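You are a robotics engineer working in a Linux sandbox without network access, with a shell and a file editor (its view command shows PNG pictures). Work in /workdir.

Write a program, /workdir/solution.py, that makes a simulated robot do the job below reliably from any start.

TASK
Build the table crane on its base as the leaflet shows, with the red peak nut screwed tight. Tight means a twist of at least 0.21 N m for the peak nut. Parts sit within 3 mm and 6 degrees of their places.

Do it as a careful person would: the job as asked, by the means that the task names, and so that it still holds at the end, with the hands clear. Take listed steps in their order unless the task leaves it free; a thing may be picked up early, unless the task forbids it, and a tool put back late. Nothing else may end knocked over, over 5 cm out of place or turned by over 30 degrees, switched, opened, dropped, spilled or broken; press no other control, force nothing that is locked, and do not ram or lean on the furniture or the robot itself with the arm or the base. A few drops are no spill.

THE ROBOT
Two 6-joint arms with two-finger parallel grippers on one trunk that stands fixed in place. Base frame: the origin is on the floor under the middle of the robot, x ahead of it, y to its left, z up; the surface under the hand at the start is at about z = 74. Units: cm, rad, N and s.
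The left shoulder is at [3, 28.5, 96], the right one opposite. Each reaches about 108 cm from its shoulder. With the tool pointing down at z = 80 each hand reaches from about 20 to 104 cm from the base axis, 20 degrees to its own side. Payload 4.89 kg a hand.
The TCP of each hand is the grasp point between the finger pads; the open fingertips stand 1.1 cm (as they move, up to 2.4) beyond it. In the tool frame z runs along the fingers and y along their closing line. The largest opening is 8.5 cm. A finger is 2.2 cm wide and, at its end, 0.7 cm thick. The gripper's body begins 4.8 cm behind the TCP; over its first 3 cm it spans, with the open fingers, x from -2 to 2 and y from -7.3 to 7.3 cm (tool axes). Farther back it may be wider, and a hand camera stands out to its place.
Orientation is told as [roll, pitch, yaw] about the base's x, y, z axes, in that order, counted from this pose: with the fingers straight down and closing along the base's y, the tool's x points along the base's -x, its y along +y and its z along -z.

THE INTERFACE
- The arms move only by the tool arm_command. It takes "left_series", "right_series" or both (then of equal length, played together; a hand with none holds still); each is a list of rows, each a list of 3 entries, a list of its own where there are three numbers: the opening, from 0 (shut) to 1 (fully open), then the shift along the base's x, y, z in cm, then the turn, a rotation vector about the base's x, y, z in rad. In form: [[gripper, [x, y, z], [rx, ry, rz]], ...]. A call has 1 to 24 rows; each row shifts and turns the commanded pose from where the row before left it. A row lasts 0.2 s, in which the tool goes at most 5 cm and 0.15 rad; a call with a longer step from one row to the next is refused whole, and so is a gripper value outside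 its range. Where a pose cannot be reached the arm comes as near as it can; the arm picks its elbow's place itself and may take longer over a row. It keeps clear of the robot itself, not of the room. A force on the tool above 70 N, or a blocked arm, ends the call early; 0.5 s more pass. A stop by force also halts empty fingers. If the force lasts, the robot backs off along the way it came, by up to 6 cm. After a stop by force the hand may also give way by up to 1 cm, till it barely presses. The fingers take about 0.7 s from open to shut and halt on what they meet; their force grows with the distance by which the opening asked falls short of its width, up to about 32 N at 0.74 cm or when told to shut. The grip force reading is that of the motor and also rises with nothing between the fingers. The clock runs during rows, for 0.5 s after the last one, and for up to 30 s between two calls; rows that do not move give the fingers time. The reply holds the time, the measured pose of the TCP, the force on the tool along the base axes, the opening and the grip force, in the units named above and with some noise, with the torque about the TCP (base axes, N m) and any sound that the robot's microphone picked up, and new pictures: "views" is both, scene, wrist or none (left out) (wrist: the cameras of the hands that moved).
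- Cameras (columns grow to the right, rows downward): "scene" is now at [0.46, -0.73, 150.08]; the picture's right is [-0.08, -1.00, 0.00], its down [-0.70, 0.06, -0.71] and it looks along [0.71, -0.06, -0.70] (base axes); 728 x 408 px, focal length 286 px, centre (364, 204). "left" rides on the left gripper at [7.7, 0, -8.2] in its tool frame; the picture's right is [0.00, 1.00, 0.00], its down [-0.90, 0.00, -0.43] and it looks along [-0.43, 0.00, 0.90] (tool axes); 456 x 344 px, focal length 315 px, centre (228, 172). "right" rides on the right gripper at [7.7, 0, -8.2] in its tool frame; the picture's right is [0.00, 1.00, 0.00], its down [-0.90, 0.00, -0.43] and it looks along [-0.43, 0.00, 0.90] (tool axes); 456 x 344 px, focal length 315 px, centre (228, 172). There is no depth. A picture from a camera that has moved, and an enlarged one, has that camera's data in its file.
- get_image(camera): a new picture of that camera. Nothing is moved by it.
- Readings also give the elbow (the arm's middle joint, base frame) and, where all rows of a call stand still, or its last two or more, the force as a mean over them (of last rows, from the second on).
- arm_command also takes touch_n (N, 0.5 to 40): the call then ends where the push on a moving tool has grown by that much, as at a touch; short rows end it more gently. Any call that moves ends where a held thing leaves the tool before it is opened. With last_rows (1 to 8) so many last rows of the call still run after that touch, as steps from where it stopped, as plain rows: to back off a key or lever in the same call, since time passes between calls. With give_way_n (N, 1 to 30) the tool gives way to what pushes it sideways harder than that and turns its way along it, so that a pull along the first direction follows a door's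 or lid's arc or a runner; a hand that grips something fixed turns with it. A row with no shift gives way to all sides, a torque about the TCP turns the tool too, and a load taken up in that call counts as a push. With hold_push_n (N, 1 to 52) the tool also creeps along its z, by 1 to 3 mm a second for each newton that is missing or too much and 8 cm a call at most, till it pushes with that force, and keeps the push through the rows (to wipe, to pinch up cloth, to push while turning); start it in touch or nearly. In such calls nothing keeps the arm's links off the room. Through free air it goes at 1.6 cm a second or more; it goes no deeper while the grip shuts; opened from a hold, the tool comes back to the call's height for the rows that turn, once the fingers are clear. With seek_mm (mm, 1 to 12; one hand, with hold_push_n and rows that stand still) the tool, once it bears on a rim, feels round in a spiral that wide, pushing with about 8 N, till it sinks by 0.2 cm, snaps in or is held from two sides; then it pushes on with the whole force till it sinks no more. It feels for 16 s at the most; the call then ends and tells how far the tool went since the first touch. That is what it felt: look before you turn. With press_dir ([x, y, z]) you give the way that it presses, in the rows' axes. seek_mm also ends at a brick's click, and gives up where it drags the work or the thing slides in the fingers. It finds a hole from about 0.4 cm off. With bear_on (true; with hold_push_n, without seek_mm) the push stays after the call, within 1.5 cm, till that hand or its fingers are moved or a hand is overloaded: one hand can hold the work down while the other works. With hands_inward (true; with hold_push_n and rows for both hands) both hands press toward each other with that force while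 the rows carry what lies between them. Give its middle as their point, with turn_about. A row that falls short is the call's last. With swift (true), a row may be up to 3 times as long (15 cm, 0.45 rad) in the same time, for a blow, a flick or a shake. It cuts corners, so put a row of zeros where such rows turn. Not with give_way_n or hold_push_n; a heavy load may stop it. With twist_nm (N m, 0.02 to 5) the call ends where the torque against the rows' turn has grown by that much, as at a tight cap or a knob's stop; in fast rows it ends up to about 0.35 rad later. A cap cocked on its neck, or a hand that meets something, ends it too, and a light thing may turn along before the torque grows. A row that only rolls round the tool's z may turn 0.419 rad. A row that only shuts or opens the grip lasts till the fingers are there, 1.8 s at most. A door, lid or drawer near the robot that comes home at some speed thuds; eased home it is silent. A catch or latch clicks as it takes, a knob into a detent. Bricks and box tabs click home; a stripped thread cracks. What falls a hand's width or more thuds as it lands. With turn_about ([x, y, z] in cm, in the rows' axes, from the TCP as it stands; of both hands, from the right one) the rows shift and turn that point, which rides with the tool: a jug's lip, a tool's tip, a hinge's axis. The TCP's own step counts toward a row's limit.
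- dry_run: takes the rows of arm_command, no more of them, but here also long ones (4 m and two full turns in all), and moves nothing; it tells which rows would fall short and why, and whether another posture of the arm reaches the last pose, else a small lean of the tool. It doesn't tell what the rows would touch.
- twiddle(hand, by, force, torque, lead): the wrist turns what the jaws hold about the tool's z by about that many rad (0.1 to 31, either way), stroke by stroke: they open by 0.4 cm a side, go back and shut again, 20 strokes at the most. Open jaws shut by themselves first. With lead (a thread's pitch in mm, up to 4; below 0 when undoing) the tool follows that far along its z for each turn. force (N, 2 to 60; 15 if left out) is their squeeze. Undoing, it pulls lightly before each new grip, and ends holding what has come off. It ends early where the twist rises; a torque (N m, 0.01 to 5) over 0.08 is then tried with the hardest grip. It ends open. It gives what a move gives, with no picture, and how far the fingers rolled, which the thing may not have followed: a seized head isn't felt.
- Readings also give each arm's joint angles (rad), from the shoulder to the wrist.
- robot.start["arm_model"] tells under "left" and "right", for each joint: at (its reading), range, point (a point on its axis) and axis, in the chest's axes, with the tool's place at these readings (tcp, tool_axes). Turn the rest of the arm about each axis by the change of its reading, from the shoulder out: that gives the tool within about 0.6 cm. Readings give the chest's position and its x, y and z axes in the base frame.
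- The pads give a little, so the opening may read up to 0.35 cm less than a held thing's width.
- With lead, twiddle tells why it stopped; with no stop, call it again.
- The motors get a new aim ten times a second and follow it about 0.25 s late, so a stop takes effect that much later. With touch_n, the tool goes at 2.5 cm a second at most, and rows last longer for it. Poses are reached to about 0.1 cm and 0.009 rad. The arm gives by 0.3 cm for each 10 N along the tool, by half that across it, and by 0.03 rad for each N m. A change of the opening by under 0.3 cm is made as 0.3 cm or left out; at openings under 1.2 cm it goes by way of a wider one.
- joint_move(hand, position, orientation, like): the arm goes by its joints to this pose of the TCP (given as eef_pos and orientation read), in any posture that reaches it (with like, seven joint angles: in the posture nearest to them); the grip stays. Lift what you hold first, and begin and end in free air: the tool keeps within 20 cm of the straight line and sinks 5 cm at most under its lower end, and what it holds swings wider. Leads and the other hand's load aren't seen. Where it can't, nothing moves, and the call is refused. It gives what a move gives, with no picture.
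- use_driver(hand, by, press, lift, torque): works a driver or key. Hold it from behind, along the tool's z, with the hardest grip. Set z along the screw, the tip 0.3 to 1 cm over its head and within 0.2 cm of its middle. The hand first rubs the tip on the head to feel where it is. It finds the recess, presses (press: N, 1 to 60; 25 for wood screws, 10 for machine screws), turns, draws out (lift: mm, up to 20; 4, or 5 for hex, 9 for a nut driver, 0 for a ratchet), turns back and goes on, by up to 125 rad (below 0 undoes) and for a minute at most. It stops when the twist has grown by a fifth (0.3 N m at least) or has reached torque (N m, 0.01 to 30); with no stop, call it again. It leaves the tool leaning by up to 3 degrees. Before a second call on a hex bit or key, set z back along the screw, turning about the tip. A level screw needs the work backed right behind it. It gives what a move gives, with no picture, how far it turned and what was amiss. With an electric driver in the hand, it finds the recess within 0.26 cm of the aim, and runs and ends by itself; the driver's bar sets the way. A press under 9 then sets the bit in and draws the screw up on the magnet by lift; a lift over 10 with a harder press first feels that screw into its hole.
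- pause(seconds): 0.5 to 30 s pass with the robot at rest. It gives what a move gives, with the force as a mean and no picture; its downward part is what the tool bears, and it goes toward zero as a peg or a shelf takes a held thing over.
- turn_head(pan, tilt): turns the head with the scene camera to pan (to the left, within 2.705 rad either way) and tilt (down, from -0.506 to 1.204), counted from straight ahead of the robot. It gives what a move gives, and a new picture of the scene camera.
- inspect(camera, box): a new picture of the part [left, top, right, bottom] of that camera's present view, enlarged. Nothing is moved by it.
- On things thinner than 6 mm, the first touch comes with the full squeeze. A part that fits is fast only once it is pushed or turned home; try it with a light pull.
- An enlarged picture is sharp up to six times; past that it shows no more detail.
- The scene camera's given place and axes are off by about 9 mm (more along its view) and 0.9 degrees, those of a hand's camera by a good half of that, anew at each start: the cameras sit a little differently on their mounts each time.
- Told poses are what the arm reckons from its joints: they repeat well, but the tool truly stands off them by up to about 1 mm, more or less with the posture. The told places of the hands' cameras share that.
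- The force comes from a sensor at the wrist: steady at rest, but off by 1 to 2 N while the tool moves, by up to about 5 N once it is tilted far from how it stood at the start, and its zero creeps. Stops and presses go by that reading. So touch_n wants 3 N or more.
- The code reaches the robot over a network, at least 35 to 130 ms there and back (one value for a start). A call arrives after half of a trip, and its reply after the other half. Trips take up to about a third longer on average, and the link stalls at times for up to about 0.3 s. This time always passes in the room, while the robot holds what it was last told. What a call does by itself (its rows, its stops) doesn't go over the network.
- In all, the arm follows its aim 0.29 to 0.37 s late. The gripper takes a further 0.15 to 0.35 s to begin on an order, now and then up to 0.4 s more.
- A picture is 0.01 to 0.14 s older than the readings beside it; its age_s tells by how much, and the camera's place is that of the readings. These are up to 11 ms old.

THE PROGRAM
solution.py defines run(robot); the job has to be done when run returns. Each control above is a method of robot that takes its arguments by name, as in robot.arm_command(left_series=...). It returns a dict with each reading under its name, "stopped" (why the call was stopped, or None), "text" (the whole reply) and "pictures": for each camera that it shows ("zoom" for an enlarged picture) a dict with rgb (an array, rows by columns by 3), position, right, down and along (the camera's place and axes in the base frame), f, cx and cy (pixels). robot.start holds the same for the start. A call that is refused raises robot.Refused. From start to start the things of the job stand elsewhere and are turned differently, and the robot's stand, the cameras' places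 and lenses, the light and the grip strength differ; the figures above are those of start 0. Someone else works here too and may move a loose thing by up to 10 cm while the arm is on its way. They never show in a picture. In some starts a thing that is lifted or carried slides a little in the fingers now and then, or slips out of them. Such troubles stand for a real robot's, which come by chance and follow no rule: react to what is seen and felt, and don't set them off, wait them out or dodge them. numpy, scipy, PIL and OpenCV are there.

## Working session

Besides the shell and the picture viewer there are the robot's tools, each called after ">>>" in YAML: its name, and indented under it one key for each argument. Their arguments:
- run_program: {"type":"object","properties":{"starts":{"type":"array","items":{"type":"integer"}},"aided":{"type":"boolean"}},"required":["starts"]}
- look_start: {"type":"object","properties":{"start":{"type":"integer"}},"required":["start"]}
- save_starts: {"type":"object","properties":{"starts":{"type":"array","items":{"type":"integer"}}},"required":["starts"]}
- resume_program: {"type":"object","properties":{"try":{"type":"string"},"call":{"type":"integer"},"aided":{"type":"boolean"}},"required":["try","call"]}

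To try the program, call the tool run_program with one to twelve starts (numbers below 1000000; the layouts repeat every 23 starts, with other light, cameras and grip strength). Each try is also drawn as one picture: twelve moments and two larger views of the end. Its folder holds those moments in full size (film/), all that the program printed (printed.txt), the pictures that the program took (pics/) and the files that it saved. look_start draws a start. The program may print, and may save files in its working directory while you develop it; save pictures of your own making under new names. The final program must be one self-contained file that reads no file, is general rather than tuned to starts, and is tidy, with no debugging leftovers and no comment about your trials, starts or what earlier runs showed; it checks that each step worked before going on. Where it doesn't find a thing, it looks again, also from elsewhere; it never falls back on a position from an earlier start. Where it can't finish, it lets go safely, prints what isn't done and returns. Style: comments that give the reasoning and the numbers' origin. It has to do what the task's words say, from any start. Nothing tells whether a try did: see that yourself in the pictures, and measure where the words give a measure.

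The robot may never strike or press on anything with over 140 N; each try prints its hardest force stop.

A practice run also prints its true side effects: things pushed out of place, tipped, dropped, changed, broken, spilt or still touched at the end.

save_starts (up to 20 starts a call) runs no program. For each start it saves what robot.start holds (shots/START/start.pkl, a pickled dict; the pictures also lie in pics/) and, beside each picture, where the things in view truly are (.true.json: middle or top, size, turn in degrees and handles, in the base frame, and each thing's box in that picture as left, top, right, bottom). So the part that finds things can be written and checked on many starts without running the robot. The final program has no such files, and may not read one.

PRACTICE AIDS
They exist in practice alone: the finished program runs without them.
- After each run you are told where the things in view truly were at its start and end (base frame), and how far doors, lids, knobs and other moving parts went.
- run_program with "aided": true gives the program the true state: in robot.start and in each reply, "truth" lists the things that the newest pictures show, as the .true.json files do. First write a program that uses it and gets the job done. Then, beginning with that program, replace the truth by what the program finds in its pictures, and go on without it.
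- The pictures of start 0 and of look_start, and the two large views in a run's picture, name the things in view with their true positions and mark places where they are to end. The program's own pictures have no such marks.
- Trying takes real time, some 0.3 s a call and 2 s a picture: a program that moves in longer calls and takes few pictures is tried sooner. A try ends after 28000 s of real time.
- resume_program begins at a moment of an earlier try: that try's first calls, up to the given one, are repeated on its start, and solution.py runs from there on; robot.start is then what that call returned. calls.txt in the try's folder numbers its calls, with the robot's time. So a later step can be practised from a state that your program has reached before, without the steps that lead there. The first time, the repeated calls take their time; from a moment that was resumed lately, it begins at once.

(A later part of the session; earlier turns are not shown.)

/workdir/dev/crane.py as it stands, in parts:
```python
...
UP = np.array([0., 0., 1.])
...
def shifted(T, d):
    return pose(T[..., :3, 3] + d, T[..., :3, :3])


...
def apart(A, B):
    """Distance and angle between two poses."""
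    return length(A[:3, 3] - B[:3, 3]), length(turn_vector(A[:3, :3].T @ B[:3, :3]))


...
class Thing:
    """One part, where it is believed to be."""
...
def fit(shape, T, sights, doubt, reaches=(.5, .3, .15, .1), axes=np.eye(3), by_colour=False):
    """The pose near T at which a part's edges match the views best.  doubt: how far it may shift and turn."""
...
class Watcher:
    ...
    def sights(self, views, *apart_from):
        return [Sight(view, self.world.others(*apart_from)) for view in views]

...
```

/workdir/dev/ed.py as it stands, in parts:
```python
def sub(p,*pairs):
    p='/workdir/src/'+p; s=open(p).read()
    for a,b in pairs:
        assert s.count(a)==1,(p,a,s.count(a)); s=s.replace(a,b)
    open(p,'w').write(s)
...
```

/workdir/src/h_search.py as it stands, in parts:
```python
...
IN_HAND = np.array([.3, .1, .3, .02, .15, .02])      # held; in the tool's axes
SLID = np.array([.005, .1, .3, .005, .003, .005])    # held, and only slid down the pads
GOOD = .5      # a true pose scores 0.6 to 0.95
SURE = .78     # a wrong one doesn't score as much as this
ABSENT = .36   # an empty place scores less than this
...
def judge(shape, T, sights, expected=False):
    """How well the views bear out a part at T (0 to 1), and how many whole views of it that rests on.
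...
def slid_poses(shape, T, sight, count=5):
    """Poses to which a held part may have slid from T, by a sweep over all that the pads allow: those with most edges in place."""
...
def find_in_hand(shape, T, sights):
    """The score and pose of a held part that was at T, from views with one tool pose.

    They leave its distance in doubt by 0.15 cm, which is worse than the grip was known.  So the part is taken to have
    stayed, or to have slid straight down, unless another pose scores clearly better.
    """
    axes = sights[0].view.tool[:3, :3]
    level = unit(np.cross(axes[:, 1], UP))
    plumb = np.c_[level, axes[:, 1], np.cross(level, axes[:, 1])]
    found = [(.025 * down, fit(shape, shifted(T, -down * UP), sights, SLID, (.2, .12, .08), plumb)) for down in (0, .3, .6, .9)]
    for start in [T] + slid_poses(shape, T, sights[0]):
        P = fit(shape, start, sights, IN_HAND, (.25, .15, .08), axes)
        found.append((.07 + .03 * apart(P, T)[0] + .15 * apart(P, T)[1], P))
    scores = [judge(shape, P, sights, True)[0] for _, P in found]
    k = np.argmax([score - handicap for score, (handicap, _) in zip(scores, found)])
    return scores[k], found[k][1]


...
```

```bash
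cd /workdir && cat src/f_plan.py
```

```text
# ------------------------------------------------------------------ planning

MOST_TILT = 62 * DEG    # beyond this the wrist comes down to the table
LEAST_SPARE = .5        # stretch kept in hand, as the elbow is slow near straight
WAY_ROOM = 1.3          # room kept on the way between places
LOOSE_HEIGHT = 6.6      # the tallest loose part
CARRY = 3.              # what one more carry costs, as against a poor grip or a tilted hand
LIFT = 2.5              # height above a grip or a place at which a way begins or ends


def tilts(tools):
    return np.arccos(np.clip(-tools[..., 2, 2], -1, 1))


def level_pads(shape, tools, roll=0.):
    """Whether the pads close about level.  A round part would roll away from others; one with flat sides may lie askew."""
    return np.abs(tools[:, 2, 1]) < (.14 if shape.round else .72) + roll


def backed(tools, distance):
    """Open hands drawn back from a part: straight up, or along the pads where these are more than 15 degrees askew."""
    y = tools[..., :3, 1]
    return shifted(tools, distance * unit(UP - y * y[..., 2:] * (np.abs(y[..., 2:]) > .27)))


def arm_line(arm, A, B):
    """Poses from A to B with the last joint turning evenly, so that it never meets its end stop."""
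    roll = arm.rolls(np.array([A, B]))
    angle = abs(roll[1] - roll[0]) + 1.2 * length(A[:3, 2] - B[:3, 2])
    t = np.linspace(0, 1, int(max(apart(A, B)[0] / 1.2, angle / .07)) + 2)
    mixed = np.multiply.outer(1 - t, A) + np.multiply.outer(t, B)
    return arm.tools(mixed[:, :3, 3], unit(mixed[:, :3, 2]), roll[0] * (1 - t) + roll[1] * t)


def find_way(world, arm, A, B, gap, things, load=None):
    """Legs of a short, free way from A to B, or None.  If it can, it passes above any loose part, as one may have been moved."""
    return way_above(world, arm, A, B, gap, things, load, LOOSE_HEIGHT) or way_above(world, arm, A, B, gap, things, load, 0)


def way_above(world, arm, A, B, gap, things, load, height):
    ends = np.array([A, B])
    end_room = world.hand_room(arm, ends, gap, things, load)
    end_spare = min(arm.spare(ends).min(), LEAST_SPARE) - .05
    rolls = arm.rolls(ends)
    # If it can be helped, a part isn't carried over the table's front edge, where it would be lost if it slipped.
    least_x = min(*ends[:, 0, 3], *world.spots[:, 0]) - 2 if height and load is not None else 0
    known = {}

    def free(P, Q):
        key = P.tobytes() + Q.tobytes()
        if key not in known:
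            leg = arm_line(arm, P, Q)
            known[key] = None
            if arm.spare(leg).min() > end_spare and leg[:, 0, 3].min() > least_x:
                # Near its ends a way can't have more room than they have.
                away = np.linalg.norm(leg[:, None, :3, 3] - ends[:, :3, 3], axis=2)
                needed = np.minimum(WAY_ROOM, (np.minimum(end_room - .1, .6) + .07 * away).min(1))
                floor = np.clip(1.5 * (np.linalg.norm(leg[:, None, :2, 3] - ends[:, :2, 3], axis=2).min(1) - 5), 0, height)
                if all((world.hand_room(arm, leg[k], gap, things, load, floor[k]) >= needed[k]).all()
                       for k in (slice(2, None, 5), slice(None))):
                    known[key] = leg
        return known[key]

    def corner(k, d, tilt=1.):
        """End k shifted by d, with that share of its tilt, and drawn in toward the shoulder as far as the reach demands."""
        p = ends[k, :3, 3] + d - np.arange(0, 25, 1.5)[:, None] * unit((ends[k, :3, 3] - arm.root) * [1, 1, 0])
        tools = arm.tools(p, np.tile(unit(ends[k, :3, 2] * [tilt, tilt, 1]), (len(p), 1)), np.full(len(p), rolls[k]))
        return tools[np.argmax(arm.spare(tools) > LEAST_SPARE + .3)]

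    def ways():
        yield [A, B]
        low = min(A[2, 3], B[2, 3])
        levels = world.table + np.array([7, 10, 13, 17, 22, 28, 34, 40, 47])
        for z in levels[levels > low + 1]:
            above = [corner(k, (z - T[2, 3]) * UP) if z > T[2, 3] + .5 else T for k, T in enumerate(ends)]
            yield from ([A, above[0], B], [A, above[1], B], [A, *above, B])
        # A hand that is tilted far may have to be righted before it can swing round.
        for z in levels[levels > low + 4][::2]:
            above = [corner(k, max(z - T[2, 3], 0) * UP) for k, T in enumerate(ends)]
            righted = [corner(k, max(z - T[2, 3], 0) * UP, .4) for k, T in enumerate(ends)]
            yield [A, above[0], *righted, above[1], B]
        # Out from under the jib, or round the tower: corners drawn by lot.
        lots = np.random.default_rng(0)
        exits = [[corner(k, d) for d in lots.uniform([-16, -16, 0], [8, 16, 14], (40, 3))] for k in (0, 1)]
        exits = [[T] + [Q for Q in drawn if free(*[(T, Q), (Q, T)][k]) is not None][:6]
                 for k, (T, drawn) in enumerate(zip(ends, exits))]
        for P, Q, z in itertools.product(*exits, levels[[3, 6, 8]]):
            above = [corner(k, T[:3, 3] - ends[k, :3, 3] + max(z - T[2, 3], 0) * UP) for k, T in enumerate((P, Q))]
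            yield [A, P, *above, Q, B]

    for stops in ways():
        pairs = [(P, Q) for P, Q in zip(stops, stops[1:]) if sum(apart(P, Q)) > 1e-3] or [(A, B)]
        if all(free(P, Q) is not None for P, Q in pairs):
            return [free(P, Q) for P, Q in pairs]
    return None


def stance_costs(world, arm, shape, T, grips, things, rise, rolls=(0,), shut_cost=.6, seating=False):
    """For each grip on a part at T: the cost of the best tool pose (inf if there is none), and that pose.

    The hand has to be free to rise that far from it.  A roll tips the hand about its x axis for more reach;
    the part then rights itself between the closing pads.  shut_cost is paid where the way straight up is barred.
    For seating a part, the fingers need room also while they are closed on it: their tips then stand out farther.
    """
    tips = [pose([0, 0, fingertip(g.width) - .5]) for g in grips]
    rolled = np.array([[g.tool @ tip @ pose([0, 0, -g.width / 2 * abs(a)], turn([a, 0, 0])) @ inverse(tip)
                        for a in rolls] for g, tip in zip(grips, tips)])
    tools = (T @ shape.alike[None, :, None] @ rolled[:, None]).reshape(-1, 4, 4)
    count = len(shape.alike) * len(rolls)
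    roll = np.abs(np.resize(rolls, len(tools)))
    ok = (tilts(tools) < MOST_TILT) & level_pads(shape, tools, roll)
    cost = np.full(len(tools), np.inf)
    high = [t for t in things if t.middle[2] > world.table + LOOSE_HEIGHT]
    for gap in {g.open for g in grips}:
        i = np.flatnonzero(ok & np.repeat([g.open == gap for g in grips], count))
        spare = np.minimum(arm.spare(tools[i]), arm.spare(shifted(tools[i], rise * UP)))
        i, spare = i[spare > LEAST_SPARE], spare[spare > LEAST_SPARE]
        room = np.full(len(i), np.inf)
        for up, closed in [(0, 0), (rise / 2, 0), (rise, 0)] + [(0, 2 * SLACK)] * seating:
            if len(i):
                room = np.minimum(room, world.hand_room(arm, backed(tools[i], up), gap - closed, things))
                i, spare, room = i[room > .15], spare[room > .15], room[room > .15]
        if len(i):
            shut = np.min([world.hand_room(arm, shifted(tools[i], up * UP), gap, high) for up in (7, 12, 17, 22)], 0) < .8
            cost[i] = (.8 * tilts(tools[i]) ** 2 + 8 * roll[i] + .6 * np.maximum(0, 1 - room / .6) + np.where(shut, shut_cost, 0)
                       + .4 * np.maximum(0, 1 - spare / 2.5) + .03 * arm.rolls(tools[i]) ** 2
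                       + .5 * world.blocks_view(shifted(tools[i], rise * UP), high))
    cost, tools = cost.reshape(len(grips), count), tools.reshape(len(grips), count, 4, 4)
    best = cost.argmin(1)
    return cost.min(1), tools[np.arange(len(grips)), best]


def cheapest(options):
    return min(cost.min() for cost, _ in options.values())


class Move:
    """One carry: a hand takes a part with a grip at pick and lets go of it at place; if final, that is on the crane.

    A move without a place is a rough pinch, after which the part is set down as well as may be.
    """

    def __init__(self, cost, hand, thing, grip, pick, place, final):
        self.cost, self.hand, self.thing, self.grip = cost, hand, thing, grip
        self.pick, self.place, self.final = pick, place, final


class Planner:
    def __init__(self, world, hands):
        self.world, self.hands = world, hands
        self.cleared = {}    # for each part, where it lay when it was last found to stay within reach
        self.failed = []     # tool poses at which something went wrong

    def next_move(self):
        """The next carry: one that tidies up or makes room for later steps if that is needed, else one that serves this step."""
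        world, number, step = self.world, len(self.world.crane), self.world.step
        for thing in world.loose():
            thing.vague |= sum(length(tool[:3, 3] - thing.middle) < 3 for tool in self.failed) > 2
        for thing in world.awkward():
            move = None if thing.vague else self.put_aside(thing)
            move = move or self.pinch(thing) or self.make_room(thing)
            if move:
                return move
        # The base can be taken by its spigot until the first mast, part 5, covers that.
        move = number in (1, 5) and self.bring_base() or step.name in ('mast', 'deck', 'jib') and self.rescue()
        if move:
            return move
        places = self.places(number, world.things)
        picks = {thing: self.picks(thing, world.others(thing)) for thing in world.loose(step.name)}
        moves = [move for thing in picks for move in self.direct(thing, picks[thing], places)]
        for move in sorted(moves, key=lambda move: move.cost)[:6]:
            if self.passable(move, picks[move.thing], step.depth + 1):
                return move
        # Either the place is hemmed in, or the parts lie badly.
        least = cheapest(self.places(number, world.others(*world.loose())))
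        if np.isinf(least):
            raise Stuck("no hand reaches the %s's place" % step.name)
        if cheapest(places) > least + 1:
            thing = min(world.loose(), key=lambda t: length(t.middle - world.place[:3, 3]) - t.shape.radius)
            move = self.put_aside(thing) or self.pinch(thing)
            if move:
                return move
        for thing in picks:
            move = self.detour(thing, picks[thing], places) or self.make_room(thing) or self.pinch(thing)
            if move:
                return move
        raise Stuck(('no hand can take the %s to its place' if picks else 'the %s is nowhere to be seen') % step.name)

    def passable(self, move, picks, rise):
        """Whether there are ways to the part and on to its place.  If there is none to it, that pick is struck off."""
        world, hand, shape, above = self.world, move.hand, move.thing.shape, backed(move.pick, LIFT)
        if not find_way(world, hand.arm, hand.rest, above, move.grip.open, world.things):
            costs, tools = picks[hand]
            costs[np.abs(tools - move.pick)[:, :3, :3].max((1, 2)) < .1] = np.inf
            return False
        return bool(find_way(world, hand.arm, above, shifted(move.place, rise * UP), move.grip.width,
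                             world.others(move.thing), carried(shape, move.grip.tool)))

    def places(self, number, things, crane=None):
        """Options to put in the part with this number.  The wrist turns the nut, so that has to be held from straight above."""
        step, part = self.world.steps[number - 1], (crane or self.world.foreseen())[number]
        return self.options(part.shape, part.pose, things, step.depth + 1, .01 if step.name == 'nut' else math.pi, seating=True)

    def put_aside(self, thing):
        """A move to a spot where a part can be had when its turn comes."""
        world, number = self.world, last_turn(thing.shape)
        ahead = world.foreseen()[len(world.crane):number]
        places = self.places(number, world.others(*world.loose()) + ahead)
        return self.detour(thing, self.picks(thing, world.others(thing)), places, ahead)

    def rescue(self):
        """A move for a part that the growing crane would shut in."""
        world = self.world
        for thing in world.loose():
            number = last_turn(thing.shape)
            if number > len(world.crane) and length(thing.middle - self.cleared.get(thing, 0)) > .5:
                gone = [t for t in world.loose() if last_turn(t.shape) < number]
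                then = world.others(thing, *gone) + world.foreseen()[len(world.crane):number]
                self.cleared[thing] = thing.middle
                # A grip that only just works may not work by then; at a cost of 1.3 the hand is tilted by about 50 degrees.
                now = cheapest(self.picks(thing, world.others(thing, *gone)))
                fair = self.within_reach(thing, then, max(1.3, now + .5))
                move = None if fair else self.put_aside(thing) or self.make_room(thing)
                if move:
                    del self.cleared[thing]
                    return move
        return None

    def within_reach(self, thing, things, limit=np.inf):
        """Whether a hand can take a part, at less than that cost, and bring it out."""
        for hand, (cost, tools) in self.picks(thing, things).items():
            for k in np.argsort(cost)[:2]:
                grip = thing.shape.grips[k]
                if cost[k] < limit and find_way(self.world, hand.arm, shifted(tools[k], LIFT * UP), hand.rest, grip.width,
                                              things, carried(thing.shape, grip.tool)):
                    return True
        return False

    def make_room(self, thing):
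        """A move that takes a neighbour away, if neighbours are what keeps the hands off a part."""
        world = self.world
        gaps = {t: world.part_room(thing, [t]) + length(t.middle - thing.middle) / 5 for t in world.loose() if t is not thing}
        near = sorted((t for t in gaps if gaps[t] < 6), key=gaps.get)
        if self.within_reach(thing, world.others(thing)) or not self.within_reach(thing, world.others(thing, *near)):
            return None
        alone = [t for t in near if self.within_reach(thing, world.others(thing, t))]
        return next(filter(None, map(self.put_aside, alone + near)), None)

    def bring_base(self):
        """A move that slides the base, as little as may be, to where the hands reach all of the crane."""
        world = self.world
        base = world.crane[0]
        fixed = world.others(*world.crane, *world.loose())

        def serves(T, margin):
            """The hands need some reach to spare, to look at the parts from above their places."""
            crane = world.foreseen(shifted(T, [margin, 0, 0]))
            return all(cheapest(self.places(n, fixed + crane[:n], crane)) < 1.1 for n in (10, 13, 15, 14, 11, 12))

        def in_the_way(shift):
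            path = [Thing(base.shape, shifted(base.pose, t * shift)) for t in np.linspace(0, 1, int(length(shift)) + 2)[1:]]
            return [t for t in world.others(*world.crane) if world.part_room(t, path) < min(.8, world.part_room(t, [base]) - .05)]

        if serves(base.pose, 1.5):
            return None
        shifts = grid(np.arange(-19.5, 1, 1.5), np.arange(-15, 16, 1.5), (0,))
        # Putting a part out of the way counts as much as 4 cm more of sliding.
        blocks = [in_the_way(shift) for shift in shifts]
        for k in np.argsort([length(shift) + 4 * len(things) for shift, things in zip(shifts, blocks)]):
            T = shifted(base.pose, shifts[k])
            if not set(blocks[k]) & set(fixed) and serves(T, 2.5) and serves(T, 1.5):
                if blocks[k]:
                    move = self.put_aside(blocks[k][0])
                else:
                    things = world.others(base)
                    picks = self.picks(base, things)
                    hand = min(picks, key=lambda h: picks[h][0].min())
                    best = picks[hand][0].argmin()
                    pick = picks[hand][1][best]
                    move = Move(0, hand, base, base.shape.grips[best], pick, shifted(pick, shifts[k]), False)
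                if move and np.isfinite(move.cost):
                    return move
        return None

    def options(self, shape, T, things, rise=LIFT, pitch=math.pi, **more):
        """For each hand, the cost of every grip on a part at T, and the tool poses."""
        ks = [k for k, g in enumerate(shape.grips) if g.pitch <= pitch]
        found = {}
        for hand in self.hands:
            cost, tools = np.full(len(shape.grips), np.inf), np.zeros((len(shape.grips), 4, 4))
            cost[ks], tools[ks] = stance_costs(self.world, hand.arm, shape, T, [shape.grips[k] for k in ks], things, rise, **more)
            found[hand] = (cost + self.penalties(tools), tools)
        return found

    def picks(self, thing, things):
        """Options to take a part where it is, with rolled hands if no level hand does well."""
        found = self.options(thing.shape, thing.pose, things)
        if cheapest(found) > .8:
            found = self.options(thing.shape, thing.pose, things, rolls=np.arange(-15, 16, 5) * DEG)
        own = np.array([g.cost for g in thing.shape.grips])
        return {hand: (cost + own, tools) for hand, (cost, tools) in found.items()}

    def direct(self, thing, picks, places):
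        """Moves that take a part to its place with one grip, the best first."""
        moves = []
        for hand in self.hands:
            cost = picks[hand][0] + places[hand][0]
            moves += [Move(cost[k], hand, thing, thing.shape.grips[k], picks[hand][1][k], places[hand][1][k], True)
                      for k in np.argsort(cost)[:4] if np.isfinite(cost[k])]
        return sorted(moves, key=lambda move: move.cost)

    def free_spots(self, thing, things, count=14):
        """Well spaced spots on the table, those with much room and near the part first."""
        points = np.c_[self.world.spots, np.full(len(self.world.spots), self.world.table)]
        room = np.full(len(points), 9. + thing.shape.radius)
        for other in things:
            room = np.minimum(room, np.linalg.norm(points[:, None, :2] - other.balls[0][:, ::3, :2], axis=2).min(1))
        merit = room - .08 * np.linalg.norm(points - thing.middle, axis=1) - .15 * np.maximum(points[:, 0] - 74, 0)
        spots = []
        while len(spots) < count and merit.max() > -np.inf:
            spots.append(points[merit.argmax()])
            merit[np.linalg.norm(points - spots[-1], axis=1) < 6] = -np.inf
        return spots

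    def detour(self, thing, picks, places, ahead=()):
        """A move that sets a part down where, or as, it is fewer carries from its place.

        ahead: parts of the crane that will stand by then.
        """
        shape, world = thing.shape, self.world
        own = np.array([g.cost for g in shape.grips])
        levels = np.array([rest_costs(shape, k) for k in range(len(shape.rests))])
        # What is still to pay once the part is held with a grip: its place, or another rest and so on.
        onward = {hand: places[hand][0] + own for hand in self.hands}
        for _ in shape.rests:
            from_rest = (levels + np.minimum(*onward.values())).min(1)
            by_table = (levels + from_rest[:, None]).min(0) + own + CARRY
            onward = {hand: np.minimum(cost, by_table) for hand, cost in onward.items()}
        now, then = world.others(thing), world.others(thing) + list(ahead)
        ideals = (levels + np.minimum(*(cost for cost, _ in picks.values()))).min(1) + from_rest
        spots = self.free_spots(thing, then)
        best = None
        for r in np.argsort(ideals):
            for rank, spot in enumerate(spots):
                if np.isinf(ideals[r]) or best and best.cost < ideals[r] + .15 * rank:
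                    break
                for yaw in np.arange(0, 360, 30) * DEG:
                    T = lying(shape, shape.rests[r], yaw, spot)
                    if world.part_room(Thing(shape, T), then) < 1.5:
                        continue
                    cost, hand, k, tool = self.best_stance(shape, T, now, levels[r], {h: picks[h][0] for h in picks})
                    if np.isfinite(cost) and not (best and cost + from_rest[r] > best.cost):
                        cost += self.best_stance(shape, T, then, levels[r], onward, shut_cost=5)[0] + .05 * rank
                        move = Move(cost, hand, thing, shape.grips[k], picks[hand][1][k], tool, False)
                        if cost < (best.cost if best else np.inf) and self.passable(move, picks, LIFT):
                            best = move
        return best

    def pinch(self, thing):
        """A move that takes a part anyhow, when none of its own grips leads anywhere."""
        world, grips = self.world, list_pinches(thing)
        for k in range(0, min(len(grips), 1500), 150):
            moves = []
            for hand in self.hands:
                costs, tools = stance_costs(world, hand.arm, thing.shape, thing.pose, grips[k:k + 150], world.things, LIFT)
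                moves += [Move(cost + grip.cost, hand, thing, grip, tool, None, False)
                          for cost, grip, tool in zip(costs + self.penalties(tools), grips[k:], tools) if np.isfinite(cost)]
            for move in sorted(moves, key=lambda move: move.cost)[:12]:
                # Should the part slip out, the pads mustn't shut on something else.
                arm, gaps = move.hand.arm, np.arange(0, move.grip.width, 1.5)
                if (all(world.hand_room(arm, move.pick[None], gap, world.others(thing))[0] > -.3 for gap in gaps)
                        and find_way(world, arm, move.hand.rest, backed(move.pick, LIFT), move.grip.open, world.things)):
                    return move
        return None

    def way_down(self, hand):
        """The tool pose at which a hand sets down what it holds: in a rest, as near to one as the hand can turn it, or as it was."""
        world, thing, things = self.world, hand.holds, self.world.others(hand.holds)
        shape, gap = thing.shape, hand.width + 2 * SLACK
        costs, downs = release_costs(shape, hand.grip[:3, :3])
        # Where the fingers stand out beyond the part, it has to fall the last bit.
        balls = np.vstack([pad_balls(gap), gripper_balls(gap) + [0, 0, 0, .25]])
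        falls = (apply(hand.grip, balls[:, :3]) @ downs.T + balls[:, 3:]).max(0) + .25 - (shape.corners @ downs.T).max(0)
        falls, spots = np.maximum(falls, 0), self.free_spots(thing, things, 8)
        for k, spot in itertools.product(np.argsort(costs + 1.5 * falls)[:12], spots):
            poses = lying(shape, shape.lowered(downs[k]), np.arange(0, 360, 30) * DEG, spot + falls[k] * UP)
            tools = poses[[world.part_room(Thing(shape, T), things) > 2 for T in poses]] @ hand.grip
            tools = tools[hand.arm.spare(shifted(tools, 2 * LIFT * UP)) > 2] if len(tools) else tools
            for tool in sorted(tools, key=lambda T: apart(T, hand.tool)[1]):
                if (world.hand_room(hand.arm, shifted(tool, np.outer([0, LIFT, 9], UP)), gap, things).min() > .15
                        and find_way(world, hand.arm, shifted(hand.tool, LIFT * UP), shifted(tool, LIFT * UP), hand.gap, things, hand.load)):
                    return tool
        return hand.origin

    def penalties(self, tools):
        """Tool poses at which something went wrong before are tried again only if nothing else is nearly as good."""
        return sum((np.abs(tools - tool)[:, :3] < [.3, .3, .3, 1.5]).all((1, 2)) for tool in self.failed)

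    def best_stance(self, shape, T, things, least, dues, **more):
        """Tries the most promising grips on a part at T.  Gives cost (with its dues), hand, grip number and tool pose."""
        best = (np.inf, None, None, None)
        for hand in self.hands:
            promise = least + dues[hand]
            ks = [k for k in np.argsort(promise)[:6] if np.isfinite(promise[k])]
            if ks:
                cost, tools = stance_costs(self.world, hand.arm, shape, T, [shape.grips[k] for k in ks], things, LIFT, **more)
                cost += dues[hand][ks]
                if cost.min() < best[0]:
                    best = (cost.min(), hand, ks[cost.argmin()], tools[cost.argmin()])
        return best


def lying(shape, rest, yaw, spot):
    """The pose of a part in one of its rests, with its middle over a spot."""
    T = spin(yaw) @ rest
    return shifted(T, spot - apply(T, shape.middle[None])[..., 0, :] * [1, 1, 0])


@functools.lru_cache(None)
def rest_costs(shape, number):
    """What each grip costs at the least on a part in one of its rests on an empty table."""
    costs = []
    for grip in shape.grips:
        tools = shape.rests[number] @ shape.alike @ grip.tool
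        balls = np.vstack([pad_balls(grip.open), gripper_balls(grip.open) + [0, 0, 0, .25]])
        low = (apply(tools, balls[:, :3])[..., 2] - balls[:, 3]).min(1)
        ok = (tilts(tools) < MOST_TILT) & level_pads(shape, tools) & (low > .15)
        costs.append(np.where(ok, .8 * tilts(tools) ** 2, np.inf).min())
    return np.array(costs)


@functools.lru_cache(None)
def rest_dues(shape):
    """For each direction that points down in a rest: the angle to the nearest rest from which the part's own grips lead to its usual one."""
    grips = np.isfinite([rest_costs(shape, k) for k in range(len(shape.rests))])
    handy = shape.downs[np.linalg.matrix_power(grips @ grips.T, 4)[0]].reshape(-1, 3)
    return np.arccos(np.minimum(shape.downs.reshape(-1, 3) @ handy.T, 1).max(1))


def release_costs(shape, axes):
    """Costs of letting go of a part with one or another direction of it pointing down, and these directions.

    axes: the tool's, in the part's frame.  The part should be near a handy rest, and should lie low so that it can't fall far.
    """
    t, a = grid(np.arange(0, 61, 10) * DEG, np.arange(0, 360, 15) * DEG)[23:].T
    rests = shape.downs.reshape(-1, 3)
    downs = np.vstack([rests, np.c_[np.sin(t) * np.cos(a), np.sin(t) * np.sin(a), np.cos(t)] @ axes.T])
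    tilt, askew = (np.arccos(np.clip(x, -1, 1)) for x in (downs @ axes[:, 2], (downs @ rests.T).max(1)))
    height = ((shape.corners - shape.middle) @ downs.T).max(0)
    costs = 2 * (askew + rest_dues(shape)[(downs @ rests.T).argmax(1)]) + .3 * height + .3 * tilt ** 2
    return np.where(tilt < MOST_TILT, costs, np.inf), downs


def list_pinches(thing):
    """Grips on any two opposite patches of a part as it lies, the best first: firm, near its middle, and fit to right it."""
    shape, axes = thing.shape, thing.pose[:3, :3]
    skin, up = shape.skin[np.linalg.norm(shape.skin - shape.middle, axis=1) < 8] - shape.middle, axes[2]
    # The pads close level, or along one of the part's own axes.
    lines = np.vstack([spin(np.arange(0, 360, 20) * DEG)[:, :3, 0] @ axes, np.eye(3), -np.eye(3)])
    grips = []
    for y, pitch in itertools.product(lines[np.abs(lines @ up) < .72], np.array([0, -25, 25, -50, 50]) * DEG):
        z = turn(pitch * y) @ unit((y @ up) * y - up)
        R = np.c_[np.cross(y, z), y, z]
        points, turning = skin @ R, release_costs(shape, R)[0].min()
        for x in np.arange(-5.6, 5.7, .7):
            strip = points[np.abs(points[:, 0] - x) < 1.1]
            for tip in strip[:, 2].min() + np.array([.7, 1.3, 2.2, 3.2, 4.4]) if len(strip) else ():
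                under = strip[(strip[:, 2] < tip) & (strip[:, 2] > tip - 3.75)]
                low, high = under[:, 1].min(initial=0), under[:, 1].max(initial=0)
                one, other = under[under[:, 1] < low + .15, ::2], under[under[:, 1] > high - .15, ::2]
                if 1 < high - low < 7 and len(one) and len(other):
                    # How far the two patches face each other; the pads' friction holds an offset of a fifth of the width.
                    facing = np.minimum(one.max(0), other.max(0)) - np.maximum(one.min(0), other.min(0))
                    if facing.min() > -.2 * (high - low):
                        width = math.ceil(4 * (high - low)) / 4
                        tool = pose(shape.middle + R @ [x, (low + high) / 2, tip - fingertip(width)], R)
                        lever = length(np.vstack([one, other]).mean(0))
                        grips.append(Grip(tool, width, turning + .2 * lever - .7 * np.minimum(facing, 1).sum()))
    return sorted(grips, key=lambda grip: grip.cost)
```

```bash
cd /workdir && cat src/g_view.py; cat dev/ed.py
```

```text
# ------------------------------------------------------------------- seeing

COLOURS = ['table', 'orange', 'red', 'yellow', 'blue', 'stone', 'white', 'paper', 'dark', 'black']
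TABLE_COLOUR = np.array([.75, 1, .89], np.float32)    # the table's green in white light


def ramp(x, zero, one):
    return np.clip((x - zero) / (one - zero), 0, 1)


def table_colour(image):
    """The table's colour in a picture, or None.  Warm or cold light moves red against blue, but not green against both."""
    r, g, b = np.log(image[::3, ::3] + 1).transpose(2, 0, 1)
    table = (np.abs(2 * g - r - b - .42) < .17) & (np.abs(b - r - .2) < .35) & (g > 4.1)
    return np.median(image[::3, ::3][table], 0) if table.mean() > .06 else None


def sort_colours(image):
    """For each of COLOURS, how much each pixel looks like it.  The image is scaled to the table's colour.

    The limits lie midway between the colours that the parts show in sun and shade.
    """
    red, green, blue = image.transpose(2, 0, 1)
    light, tint = image.mean(2), 2 * green - red - blue
    r, g, b = np.log(image + .06).transpose(2, 0, 1)
    # The table's tint is 0.36; grey sides pick up a third of that from it.
    grey = ramp(tint, .23, .15) * ramp(np.abs(r - b), .6, .35)
    window = ramp(b - r, .3, .5) * ramp(light, .4, .3) * ramp(b - g, .3, .15)
    return {'table': ramp(tint, .17, .25) * ramp(np.abs(r - b + .17), .35, .25),
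            'orange': ramp(r - b, .4, .9) * ramp(r - g, .25, .45) * ramp(r - g, 1.15, .9),
            'red': ramp(r - g, .5, .9) * ramp(g - b, .55, .3),
            'yellow': ramp(g - b, .45, .9) * ramp(r - g, .5, .35),
            'blue': ramp(b - g, .15, .35) * ramp(b - r, .4, .8),
            'stone': grey * ramp(light, .12, .25) * ramp(light, 1.45, 1.25),
            'white': np.maximum(grey * (.8 * ramp(light, .25, .45) + .2 * ramp(light, 1.05, 1.2)), .8 * window),
            'paper': grey * ramp(light, .9, 1.1),
            'dark': grey * ramp(light, .1, .2) * ramp(light, .95, .75),
            'black': ramp(light, .45, .3) * ramp(np.abs(r - b), 1, .7)}


def entry(planes, origin, rays):
    """How far along each ray a convex hull begins; inf for a miss."""
    rate = rays @ planes[:, :3].T + 1e-12
    at = -(planes[:, :3] @ origin + planes[:, 3]) / rate
    near, far = np.where(rate < 0, at, 0).max(-1), np.where(rate > 0, at, np.inf).min(-1)
    return np.where(near < far, near, np.inf)


class View:
    """What a hand's camera sees with the tool at a pose; a picture is added once the hand is there."""

    def __init__(self, hand, tool, gap):
        self.hand, self.tool, self.gap = hand, tool, gap
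        self.f, self.centre, self.size = hand.lens

    def expose(self, rgb):
        image = cv2.GaussianBlur(rgb.astype(np.float32), (0, 0), .8)
        seen = table_colour(image)
        if seen is not None:
            self.hand.white = seen / TABLE_COLOUR
        self.image = image / self.hand.white
        self.colours = sort_colours(self.image)
        return self

    @property
    def camera(self):
        return self.tool @ self.hand.mount

    def project(self, points):
        """Pixels and depths of points."""
        local = apply(inverse(self.camera), points)
        depth = np.maximum(local[..., 2], .1)
        return self.centre + self.f * local[..., :2] / depth[..., None], depth

    def frames(self, point):
        return (np.abs(self.project(point[None])[0] - self.centre) < self.size / 2).all()

    def rays(self, pixels):
        """Directions through pixels, each 1 cm of depth long."""
        return np.concatenate([(pixels - self.centre) / self.f, np.ones_like(pixels[..., :1])], -1) @ self.camera[:3, :3].T


class Sight:
    """What a view has to offer past the fingers and the things that are known already."""

    def __init__(self, view, things):
        self.view = view
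        # Drawn at half size: the depth of the nearest known surface, and the number of its colour.
        half = view.size // 2
        depth, paint = np.full(half[::-1], 999, np.float32), np.zeros(half[::-1], np.uint8)
        balls = np.vstack([pad_balls(view.gap), gripper_balls(view.gap) + [0, 0, 0, .25]])
        pixels, far = view.project(apply(view.tool, balls[:, :3]))
        for i in np.argsort(-far):
            if far[i] > 4:
                radius = int(view.f * balls[i, 3] / far[i] / 2 + 1)
                cv2.circle(depth, tuple(int(x) for x in pixels[i] / 2), radius, far[i] - balls[i, 3], -1)
        for thing in things:
            eye = apply(inverse(thing.pose), view.camera[None, :3, 3])[0]
            for planes, corners, colour in thing.shape.hulls:
                pixels = view.project(apply(thing.pose, corners))[0] / 2
                (u0, v0), (u1, v1) = np.clip([pixels.min(0), pixels.max(0) + 2], 0, half).astype(int)
                if u1 > u0 and v1 > v0:
                    rays = view.rays(2 * np.dstack(np.meshgrid(np.arange(u0, u1), np.arange(v0, v1))) + .5)
                    found = entry(planes, eye, rays @ thing.pose[:3, :3])
                    nearer = found < depth[v0:v1, u0:u1]
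                    depth[v0:v1, u0:u1][nearer] = found[nearer]
                    paint[v0:v1, u0:u1][nearer] = COLOURS.index(colour) if colour in COLOURS else 0
        # Widened by 3 pixels, so that a known thing's own rim isn't taken for something else.
        depth, paint = (cv2.resize(a, tuple(view.size), interpolation=cv2.INTER_NEAREST) for a in (depth, paint))
        self.front = cv2.erode(depth, np.ones((7, 7), np.uint8))
        self.paint = np.where(paint > 0, paint, cv2.dilate(paint, np.ones((7, 7), np.uint8)))
        self.maps = {}

    def evidence(self, colour, pixels, depth):
        """How much the pixels look like a new thing of this colour, and whether it could be seen there at that depth."""
        if colour not in self.maps:
            colours, own = self.view.colours, COLOURS.index(colour)
            explained = np.choose(self.paint, [np.float32(0)] + [colours[c] for c in COLOURS[1:]])
            self.maps[colour] = colours[colour] * (1 - explained), np.where((self.paint == own) & (own > 0), 0, self.front)
        likeness, front = self.maps[colour]
        return sample(likeness, pixels), sample(front, pixels, cv2.INTER_NEAREST) > depth


def sample(image, pixels, how=cv2.INTER_LINEAR):
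    """Values of an image at rows x columns of pixel positions; 0 outside it."""
    pixels = np.clip(pixels, -9, 9999).astype(np.float32)
    return cv2.remap(image, pixels[..., 0], pixels[..., 1], how)


def fill(image, pixels, value):
    """Paints the convex outline of some points, to a sixteenth of a pixel."""
    cv2.fillConvexPoly(image, cv2.convexHull((16 * np.clip(pixels, -999, 1999)).astype(np.int32)), value, shift=4)


class Marks:
    """The points on a part's edges that a view would show with the part at T."""

    def __init__(self, sight, shape, T):
        self.sight, self.view, self.shape, self.pose = sight, sight.view, shape, T
        view, edges, eye = sight.view, shape.edges, apply(inverse(T), sight.view.camera[None, :3, 3])[0]
        to_eye = unit(eye - edges[:, :3])
        facing = np.c_[(to_eye * edges[:, 6:9]).sum(1), (to_eye * edges[:, 9:12]).sum(1)]
        # An edge shows where it is on the outline, or is sharp and has both its faces in view.
        counts = edges[:, 13] * np.where((facing[:, 0] > 0) != (facing[:, 1] > 0), 1, edges[:, 12] * (facing.min(1) > .08))
        edges = np.c_[edges[:, :6], counts][counts > 0]
        for planes, _, _ in shape.hulls:
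            edges = edges[entry(planes + [0, 0, 0, .02], eye, edges[:, :3] - eye) > 1]
        pixels, depth = view.project(apply(T, edges[:, :3]))
        free = (np.abs(pixels - view.centre) < view.size / 2 - 4).all(1) & (depth > 3)
        free[free] = sight.front[tuple(pixels[free].astype(int).T[::-1])] > depth[free] - .5
        self.shown = edges[free, 6].sum() / (edges[:, 6].sum() + 1e-9)
        edges, self.pixels, self.depths = edges[free], pixels[free], depth[free]
        self.points = edges[:, :3]
        along = (view.project(apply(T, edges[:, :3] + .01 * edges[:, 3:6]))[0] - self.pixels) / .01
        self.lengths = edges[:, 6] * np.linalg.norm(along, axis=1)
        self.normals = unit(along)[:, ::-1] * [-1, 1]

    def across(self, steps):
        return self.pixels[:, None] + np.asarray(steps)[:, None] * self.normals[:, None]

    def edge_slopes(self, steps):
        """How fast the picture changes at steps across the edges."""
        along = self.normals[:, None, ::-1] * [1, -1]
        profile = sum(sample(self.view.image, self.across(steps) + k * along) for k in (-1.5, 0, 1.5)) / 3
        return np.linalg.norm(profile[:, 2:] - profile[:, :-2], axis=2) / 2

    def colour_slopes(self, steps):
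        """How fast the part's own colour fades outward across its outline; scaled like a slope of the picture."""
        shape, label = self.shape, np.zeros(self.view.size[::-1], np.float32)
        for corners, colour in sorted(shape.pieces, key=lambda piece: piece[1] == shape.colour):
            fill(label, self.view.project(apply(self.pose, corners))[0], 1 if colour == shape.colour else .5)
        outward = np.trunc(-np.diff(sample(label, self.across([-2.5, 2.5]), cv2.INTER_NEAREST)))
        likeness, shown = self.sight.evidence(shape.colour, self.across(steps), self.depths[:, None] - .5)
        likeness, shown = cv2.blur(likeness, (5, 1)), cv2.erode(shown.view(np.uint8), np.ones((1, 7)))
        return np.maximum(outward * (likeness[:, :-2] - likeness[:, 2:]), 0) * shown[:, 1:-1] * .25

    def match(self, reach, by_colour=False):
        """Pairs each point with an edge in the picture, up to about reach (cm) away."""
        self.spots, self.blur = self.pixels, 1.
        self.strength = self.offsets = np.zeros(len(self.pixels))
        if not len(self.pixels):
            return self
        span = reach * self.view.f / np.median(self.depths)
        self.blur = max(.3 * span, .6)
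        steps = np.arange(-math.ceil(span) - 3, math.ceil(span) + 4)
        slope = (self.colour_slopes if by_colour else self.edge_slopes)(steps)
        before, here, after, steps = slope[:, :-2], slope[:, 1:-1], slope[:, 2:], steps[2:-2]
        merit = ((here >= before) & (here > after)) * np.sqrt(here) * np.exp(-.5 * (steps / (.6 * span + .5)) ** 2)
        best = np.arange(len(merit)), merit.argmax(1)
        bend = np.minimum(before[best] - 2 * here[best] + after[best], -1e-9)
        self.offsets = steps[best[1]] + np.clip(.5 * (before[best] - after[best]) / bend, -.5, .5)
        self.spots = self.pixels + self.offsets[:, None] * self.normals
        # Grain makes slopes of up to 0.02 a pixel; a clear edge has 0.07.
        self.strength = ramp(here[best], .02, .07) * (merit[best] > 0)
        return self

    @property
    def weights(self):
        """About every 4 pixels of edge count as one measurement."""
        return self.strength * self.lengths / 4

    def misses(self, T):
        return ((self.view.project(apply(T, self.points))[0] - self.spots) * self.normals).sum(1) / self.blur


def settle(misses, weights, x, doubt, rounds=3):
    """Robust least squares for x, which is expected within doubt of zero."""
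    for _ in range(rounds):
        r = misses(x)
        J = np.array([misses(x + 1e-5 * e) - r for e in np.eye(len(x))]) / 1e-5
        w = weights / (1 + r ** 2) ** 2
        x = x - np.linalg.solve(J * w @ J.T + np.diag(doubt ** -2.), J @ (w * r) + x / doubt ** 2)
    return x


def nudged(T, x, about, axes=np.eye(3)):
    """T shifted by x[:3] and turned by x[3:] about a point; both are told in the given axes."""
    return shifted(turned_about(T, about, turn(axes @ x[3:])), axes @ x[:3])


def fit(shape, T, sights, doubt, reaches=(.5, .3, .15, .1), axes=np.eye(3), by_colour=False):
    """The pose near T at which a part's edges match the views best.  doubt: how far it may shift and turn."""
    x, about = np.zeros(6), apply(T, shape.middle[None])[0]
    for reach in reaches:
        marks = [Marks(sight, shape, nudged(T, x, about, axes)).match(reach, by_colour) for sight in sights]

        def misses(y):
            moved = nudged(T, y, about, axes)
            return np.concatenate([m.misses(moved) for m in marks])
        x = settle(misses, np.concatenate([m.weights for m in marks]), x, np.asarray(doubt, float))
    return nudged(T, x, about, axes)


def sub(p,*pairs):
    p='/workdir/src/'+p; s=open(p).read()
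    for a,b in pairs:
        assert s.count(a)==1,(p,a,s.count(a)); s=s.replace(a,b)
    open(p,'w').write(s)
def between(p,a,b,new):
    p='/workdir/src/'+p; s=open(p).read()
    i=s.index(a); j=s.index(b,i) if b else len(s)
    open(p,'w').write(s[:i]+new+s[j:])
```

```bash
cd /workdir && python - <<'EOF'
import sys; sys.path.insert(0,'dev')
from ed import *
sub('h_search.py',
("""SLID = np.array([.005, .1, .3, .005, .003, .005])    # held, and only slid down the pads
""","""SLID = np.array([.005, .1, .3, .005, .003, .005])    # held, and only slid down the pads
ASIDE = np.array([.02, .1, .05, .005, .003, .005])   # held, and taken a little off its middle
"""),
("""    stayed, or to have slid straight down, unless another pose scores clearly better.
""","""    stayed, or to have slid straight down, unless another pose scores clearly better.  Nothing makes it rise.
"""),
("""    found = [(.025 * down, fit(shape, shifted(T, -down * UP), sights, SLID, (.2, .12, .08), plumb)) for down in (0, .3, .6, .9)]
    for start in [T] + slid_poses(shape, T, sights[0]):
        P = fit(shape, start, sights, IN_HAND, (.25, .15, .08), axes)
        found.append((.07 + .03 * apart(P, T)[0] + .15 * apart(P, T)[1], P))
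    scores = [judge(shape, P, sights, True)[0] for _, P in found]
    k = np.argmax([score - handicap for score, (handicap, _) in zip(scores, found)])
    return scores[k], found[k][1]
""","""
    def moved(P):
        return Thing(shape, P).middle - Thing(shape, T).middle

    found = [(.025 * down, fit(shape, shifted(T, -down * UP), sights, SLID, (.2, .12, .08), plumb)) for down in (0, .3, .6, .9)]
    for down in (0, .3, .6):
        P = fit(shape, shifted(T, -down * UP), sights, ASIDE, (.2, .12, .08), plumb)
        found.append((.05 * abs(moved(P)[2]) + 4 * (moved(P) @ level) ** 2, P))
    for start in [T] + slid_poses(shape, T, sights[0]):
        P = fit(shape, start, sights, IN_HAND, (.25, .15, .08), axes)
        found.append((.07 + .03 * apart(P, T)[0] + .15 * apart(P, T)[1], P))
    scores = [judge(shape, P, sights, True)[0] for _, P in found]
    k = np.argmax([score - handicap - .3 * max(moved(P)[2] - .1, 0) for score, (handicap, P) in zip(scores, found)])
    return scores[k], found[k][1]
"""))
EOF
./build.sh; cd dev; (time python hb2.py) 2>&1 | tail -50
```

```text
80 017_start10/ 419 cab 0.93 prior [0.09 0.07 0.13] 5 ->  [0.09 0.07 0.07] 5  BAD
81 017_start10/ 425 cab 0.92 prior [0.09 0.04 0.  ] 5 ->  [0.09 0.03 0.02] 5  BAD
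82 017_start10/ 427 cab 0.93 prior [0.12 0.01 0.07] 5 ->  [0.11 0.02 0.07] 5  BAD
83 017_start10/ 441 hook 0.90 prior [ 0.29  0.02 -0.17] 3 ->  [-0.25  0.01 -0.  ] 2  BAD
84 017_start10/ 443 hook 0.90 prior [-0.24 -0.   -0.02] 1 ->  [-0.24 -0.   -0.02] 1  BAD
89 017_start10/ 520 counterweight 0.88 prior [-0.06  0.04 -0.32] 1 ->  [-0.03  0.07 -0.01] 1 
119 017_start4/ 275 hook 0.84 prior [ 0.25 -0.03 -0.01] 0 ->  [ 0.25 -0.05 -0.01] 0  BAD
120 017_start4/ 277 hook 0.85 prior [ 0.23  0.02 -0.06] 1 ->  [ 0.22  0.03 -0.05] 1  BAD
123 017_start4/ 308 counterweight 0.80 prior [ 0.12 -0.03 -0.03] 1 ->  [-0.05 -0.03  1.48] 8  BAD
124 017_start4/ 310 counterweight 0.54 prior [-0.35 -0.02  1.51] 8 ->  [-0.35  0.01  1.51] 8  BAD
143 017_start6/ 170 nut 0.81 prior [ 0.12  0.09 -0.16] 4 ->  [-0.05  0.03 -0.  ] 1 
155 017_start6/ 279 hook 0.84 prior [ 0.2  -0.    0.03] 2 ->  [0.2  0.   0.04] 2  BAD
162 017_start6/ 317 hook 0.93 prior [ 0.02 -0.02 -0.08] 3 ->  [ 0.01 -0.01 -0.01] 3  BAD
220 020_start14/ 203 jib 0.86 prior [ 0.17  0.01 -0.17] 3 ->  [-0.04  0.02  0.06] 1 
221 020_start14/ 205 jib 0.86 prior [ 0.2   0.1  -0.25] 3 ->  [-0.06  0.12 -0.  ] 1 
245 020_start15/ 82 slab 0.96 prior [ 0.   -0.1  -0.29] 0 ->  [ 0.01 -0.13  0.08] 0 
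246 020_start15/ 84 slab 0.92 prior [ 0.07 -0.11 -0.31] 0 ->  [ 0.08 -0.14  0.08] 0 
248 020_start15/ 97 slab 0.96 prior [ 0.05 -0.12 -0.27] 0 ->  [ 0.06 -0.14  0.04] 0 
249 020_start15/ 99 slab 0.93 prior [ 0.09 -0.04 -0.33] 0 ->  [ 0.09 -0.07  0.  ] 0 
260 020_start15/ 178 jib 0.92 prior [0.17 0.02 0.06] 1 ->  [ 0.16 -0.01  0.12] 0  BAD
272 020_start15/ 307 counterweight 0.89 prior [ 0.17 -0.04  0.12] 1 ->  [ 0.17 -0.04  0.08] 1 
283 020_start16/ 98 slab 0.95 prior [ 0.1   0.01 -0.49] 0 ->  [ 0.09  0.01 -0.03] 0 
284 020_start16/ 100 slab 0.94 prior [ 0.05 -0.01 -0.55] 0 ->  [ 0.05 -0.02 -0.09] 0 
290 020_start16/ 140 mast 0.86 prior [-0.03  0.01 -0.53] 0 ->  [-0.03 -0.06 -0.03] 1 
291 020_start16/ 142 mast 0.88 prior [-0.03  0.01 -0.49] 0 ->  [-0.04 -0.05  0.  ] 0 
293 020_start16/ 155 mast 0.88 prior [-0.01  0.01 -0.48] 1 ->  [-0.01 -0.04  0.02] 0 
294 020_start16/ 157 mast 0.89 prior [-0.08  0.03 -0.5 ] 1 ->  [-0.08 -0.03 -0.  ] 0 
345 020_start9/ 43 slab 0.95 prior [-0.01  0.01 -0.22] 0 ->  [-0.01  0.01  0.02] 0 
353 020_start9/ 100 mast 0.82 prior [-0.03 -0.01 -0.32] 1 ->  [0.   0.02 0.05] 0 
354 020_start9/ 102 mast 0.83 prior [-0.06 -0.01 -0.31] 1 ->  [-0.05  0.03  0.09] 0 
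361 020_start9/ 144 deck 0.67 prior [-0.09  0.01  0.19] 0 ->  [-0.09  0.02  0.18] 0  BAD
382 020_start9/ 389 counterweight 0.89 prior [ 0.01 -0.08 -0.31] 1 ->  [-0.25 -0.04 -0.08] 8  BAD
383 020_start9/ 391 counterweight 0.90 prior [ 0.02 -0.1  -0.28] 1 ->  [ 0.02 -0.1  -0.25] 1  BAD
384 020_start9/ 398 counterweight 0.89 prior [ 0.03 -0.16 -0.2 ] 1 ->  [ 0.03 -0.15 -0.2 ] 1  BAD
385 020_start9/ 400 counterweight 0.77 prior [ 0.09 -0.06 -0.24] 0 ->  [ 0.09 -0.06 -0.23] 0  BAD
386 020_start9/ 407 counterweight 0.89 prior [-0.01 -0.1  -0.25] 0 ->  [-0.01 -0.09 -0.26] 0  BAD
387 020_start9/ 409 counterweight 0.86 prior [ 0.02 -0.1  -0.19] 1 ->  [ 0.02 -0.1  -0.19] 1  BAD
mast 65 [-0.01 -0.    0.02] [0.04 0.06 0.04]
jib 29 [-0.    0.    0.05] [0.08 0.06 0.16]
deck 20 [-0.02 -0.02  0.07] [0.04 0.05 0.06]
slab 84 [ 0.01 -0.01  0.02] [0.04 0.05 0.05]
cab 31 [0.03 0.   0.03] [0.06 0.05 0.06]
winch 20 [ 0.01 -0.01  0.04] [0.05 0.04 0.07]
nut 45 [ 0.   -0.01  0.02] [0.05 0.04 0.06]
hook 40 [ 0.05 -0.    0.01] [0.11 0.05 0.04]
counterweight 54 [ 0.   -0.01  0.05] [0.09 0.05 0.3 ]

real	1m41.776s
user	3m13.854s
sys	0m5.294s
```

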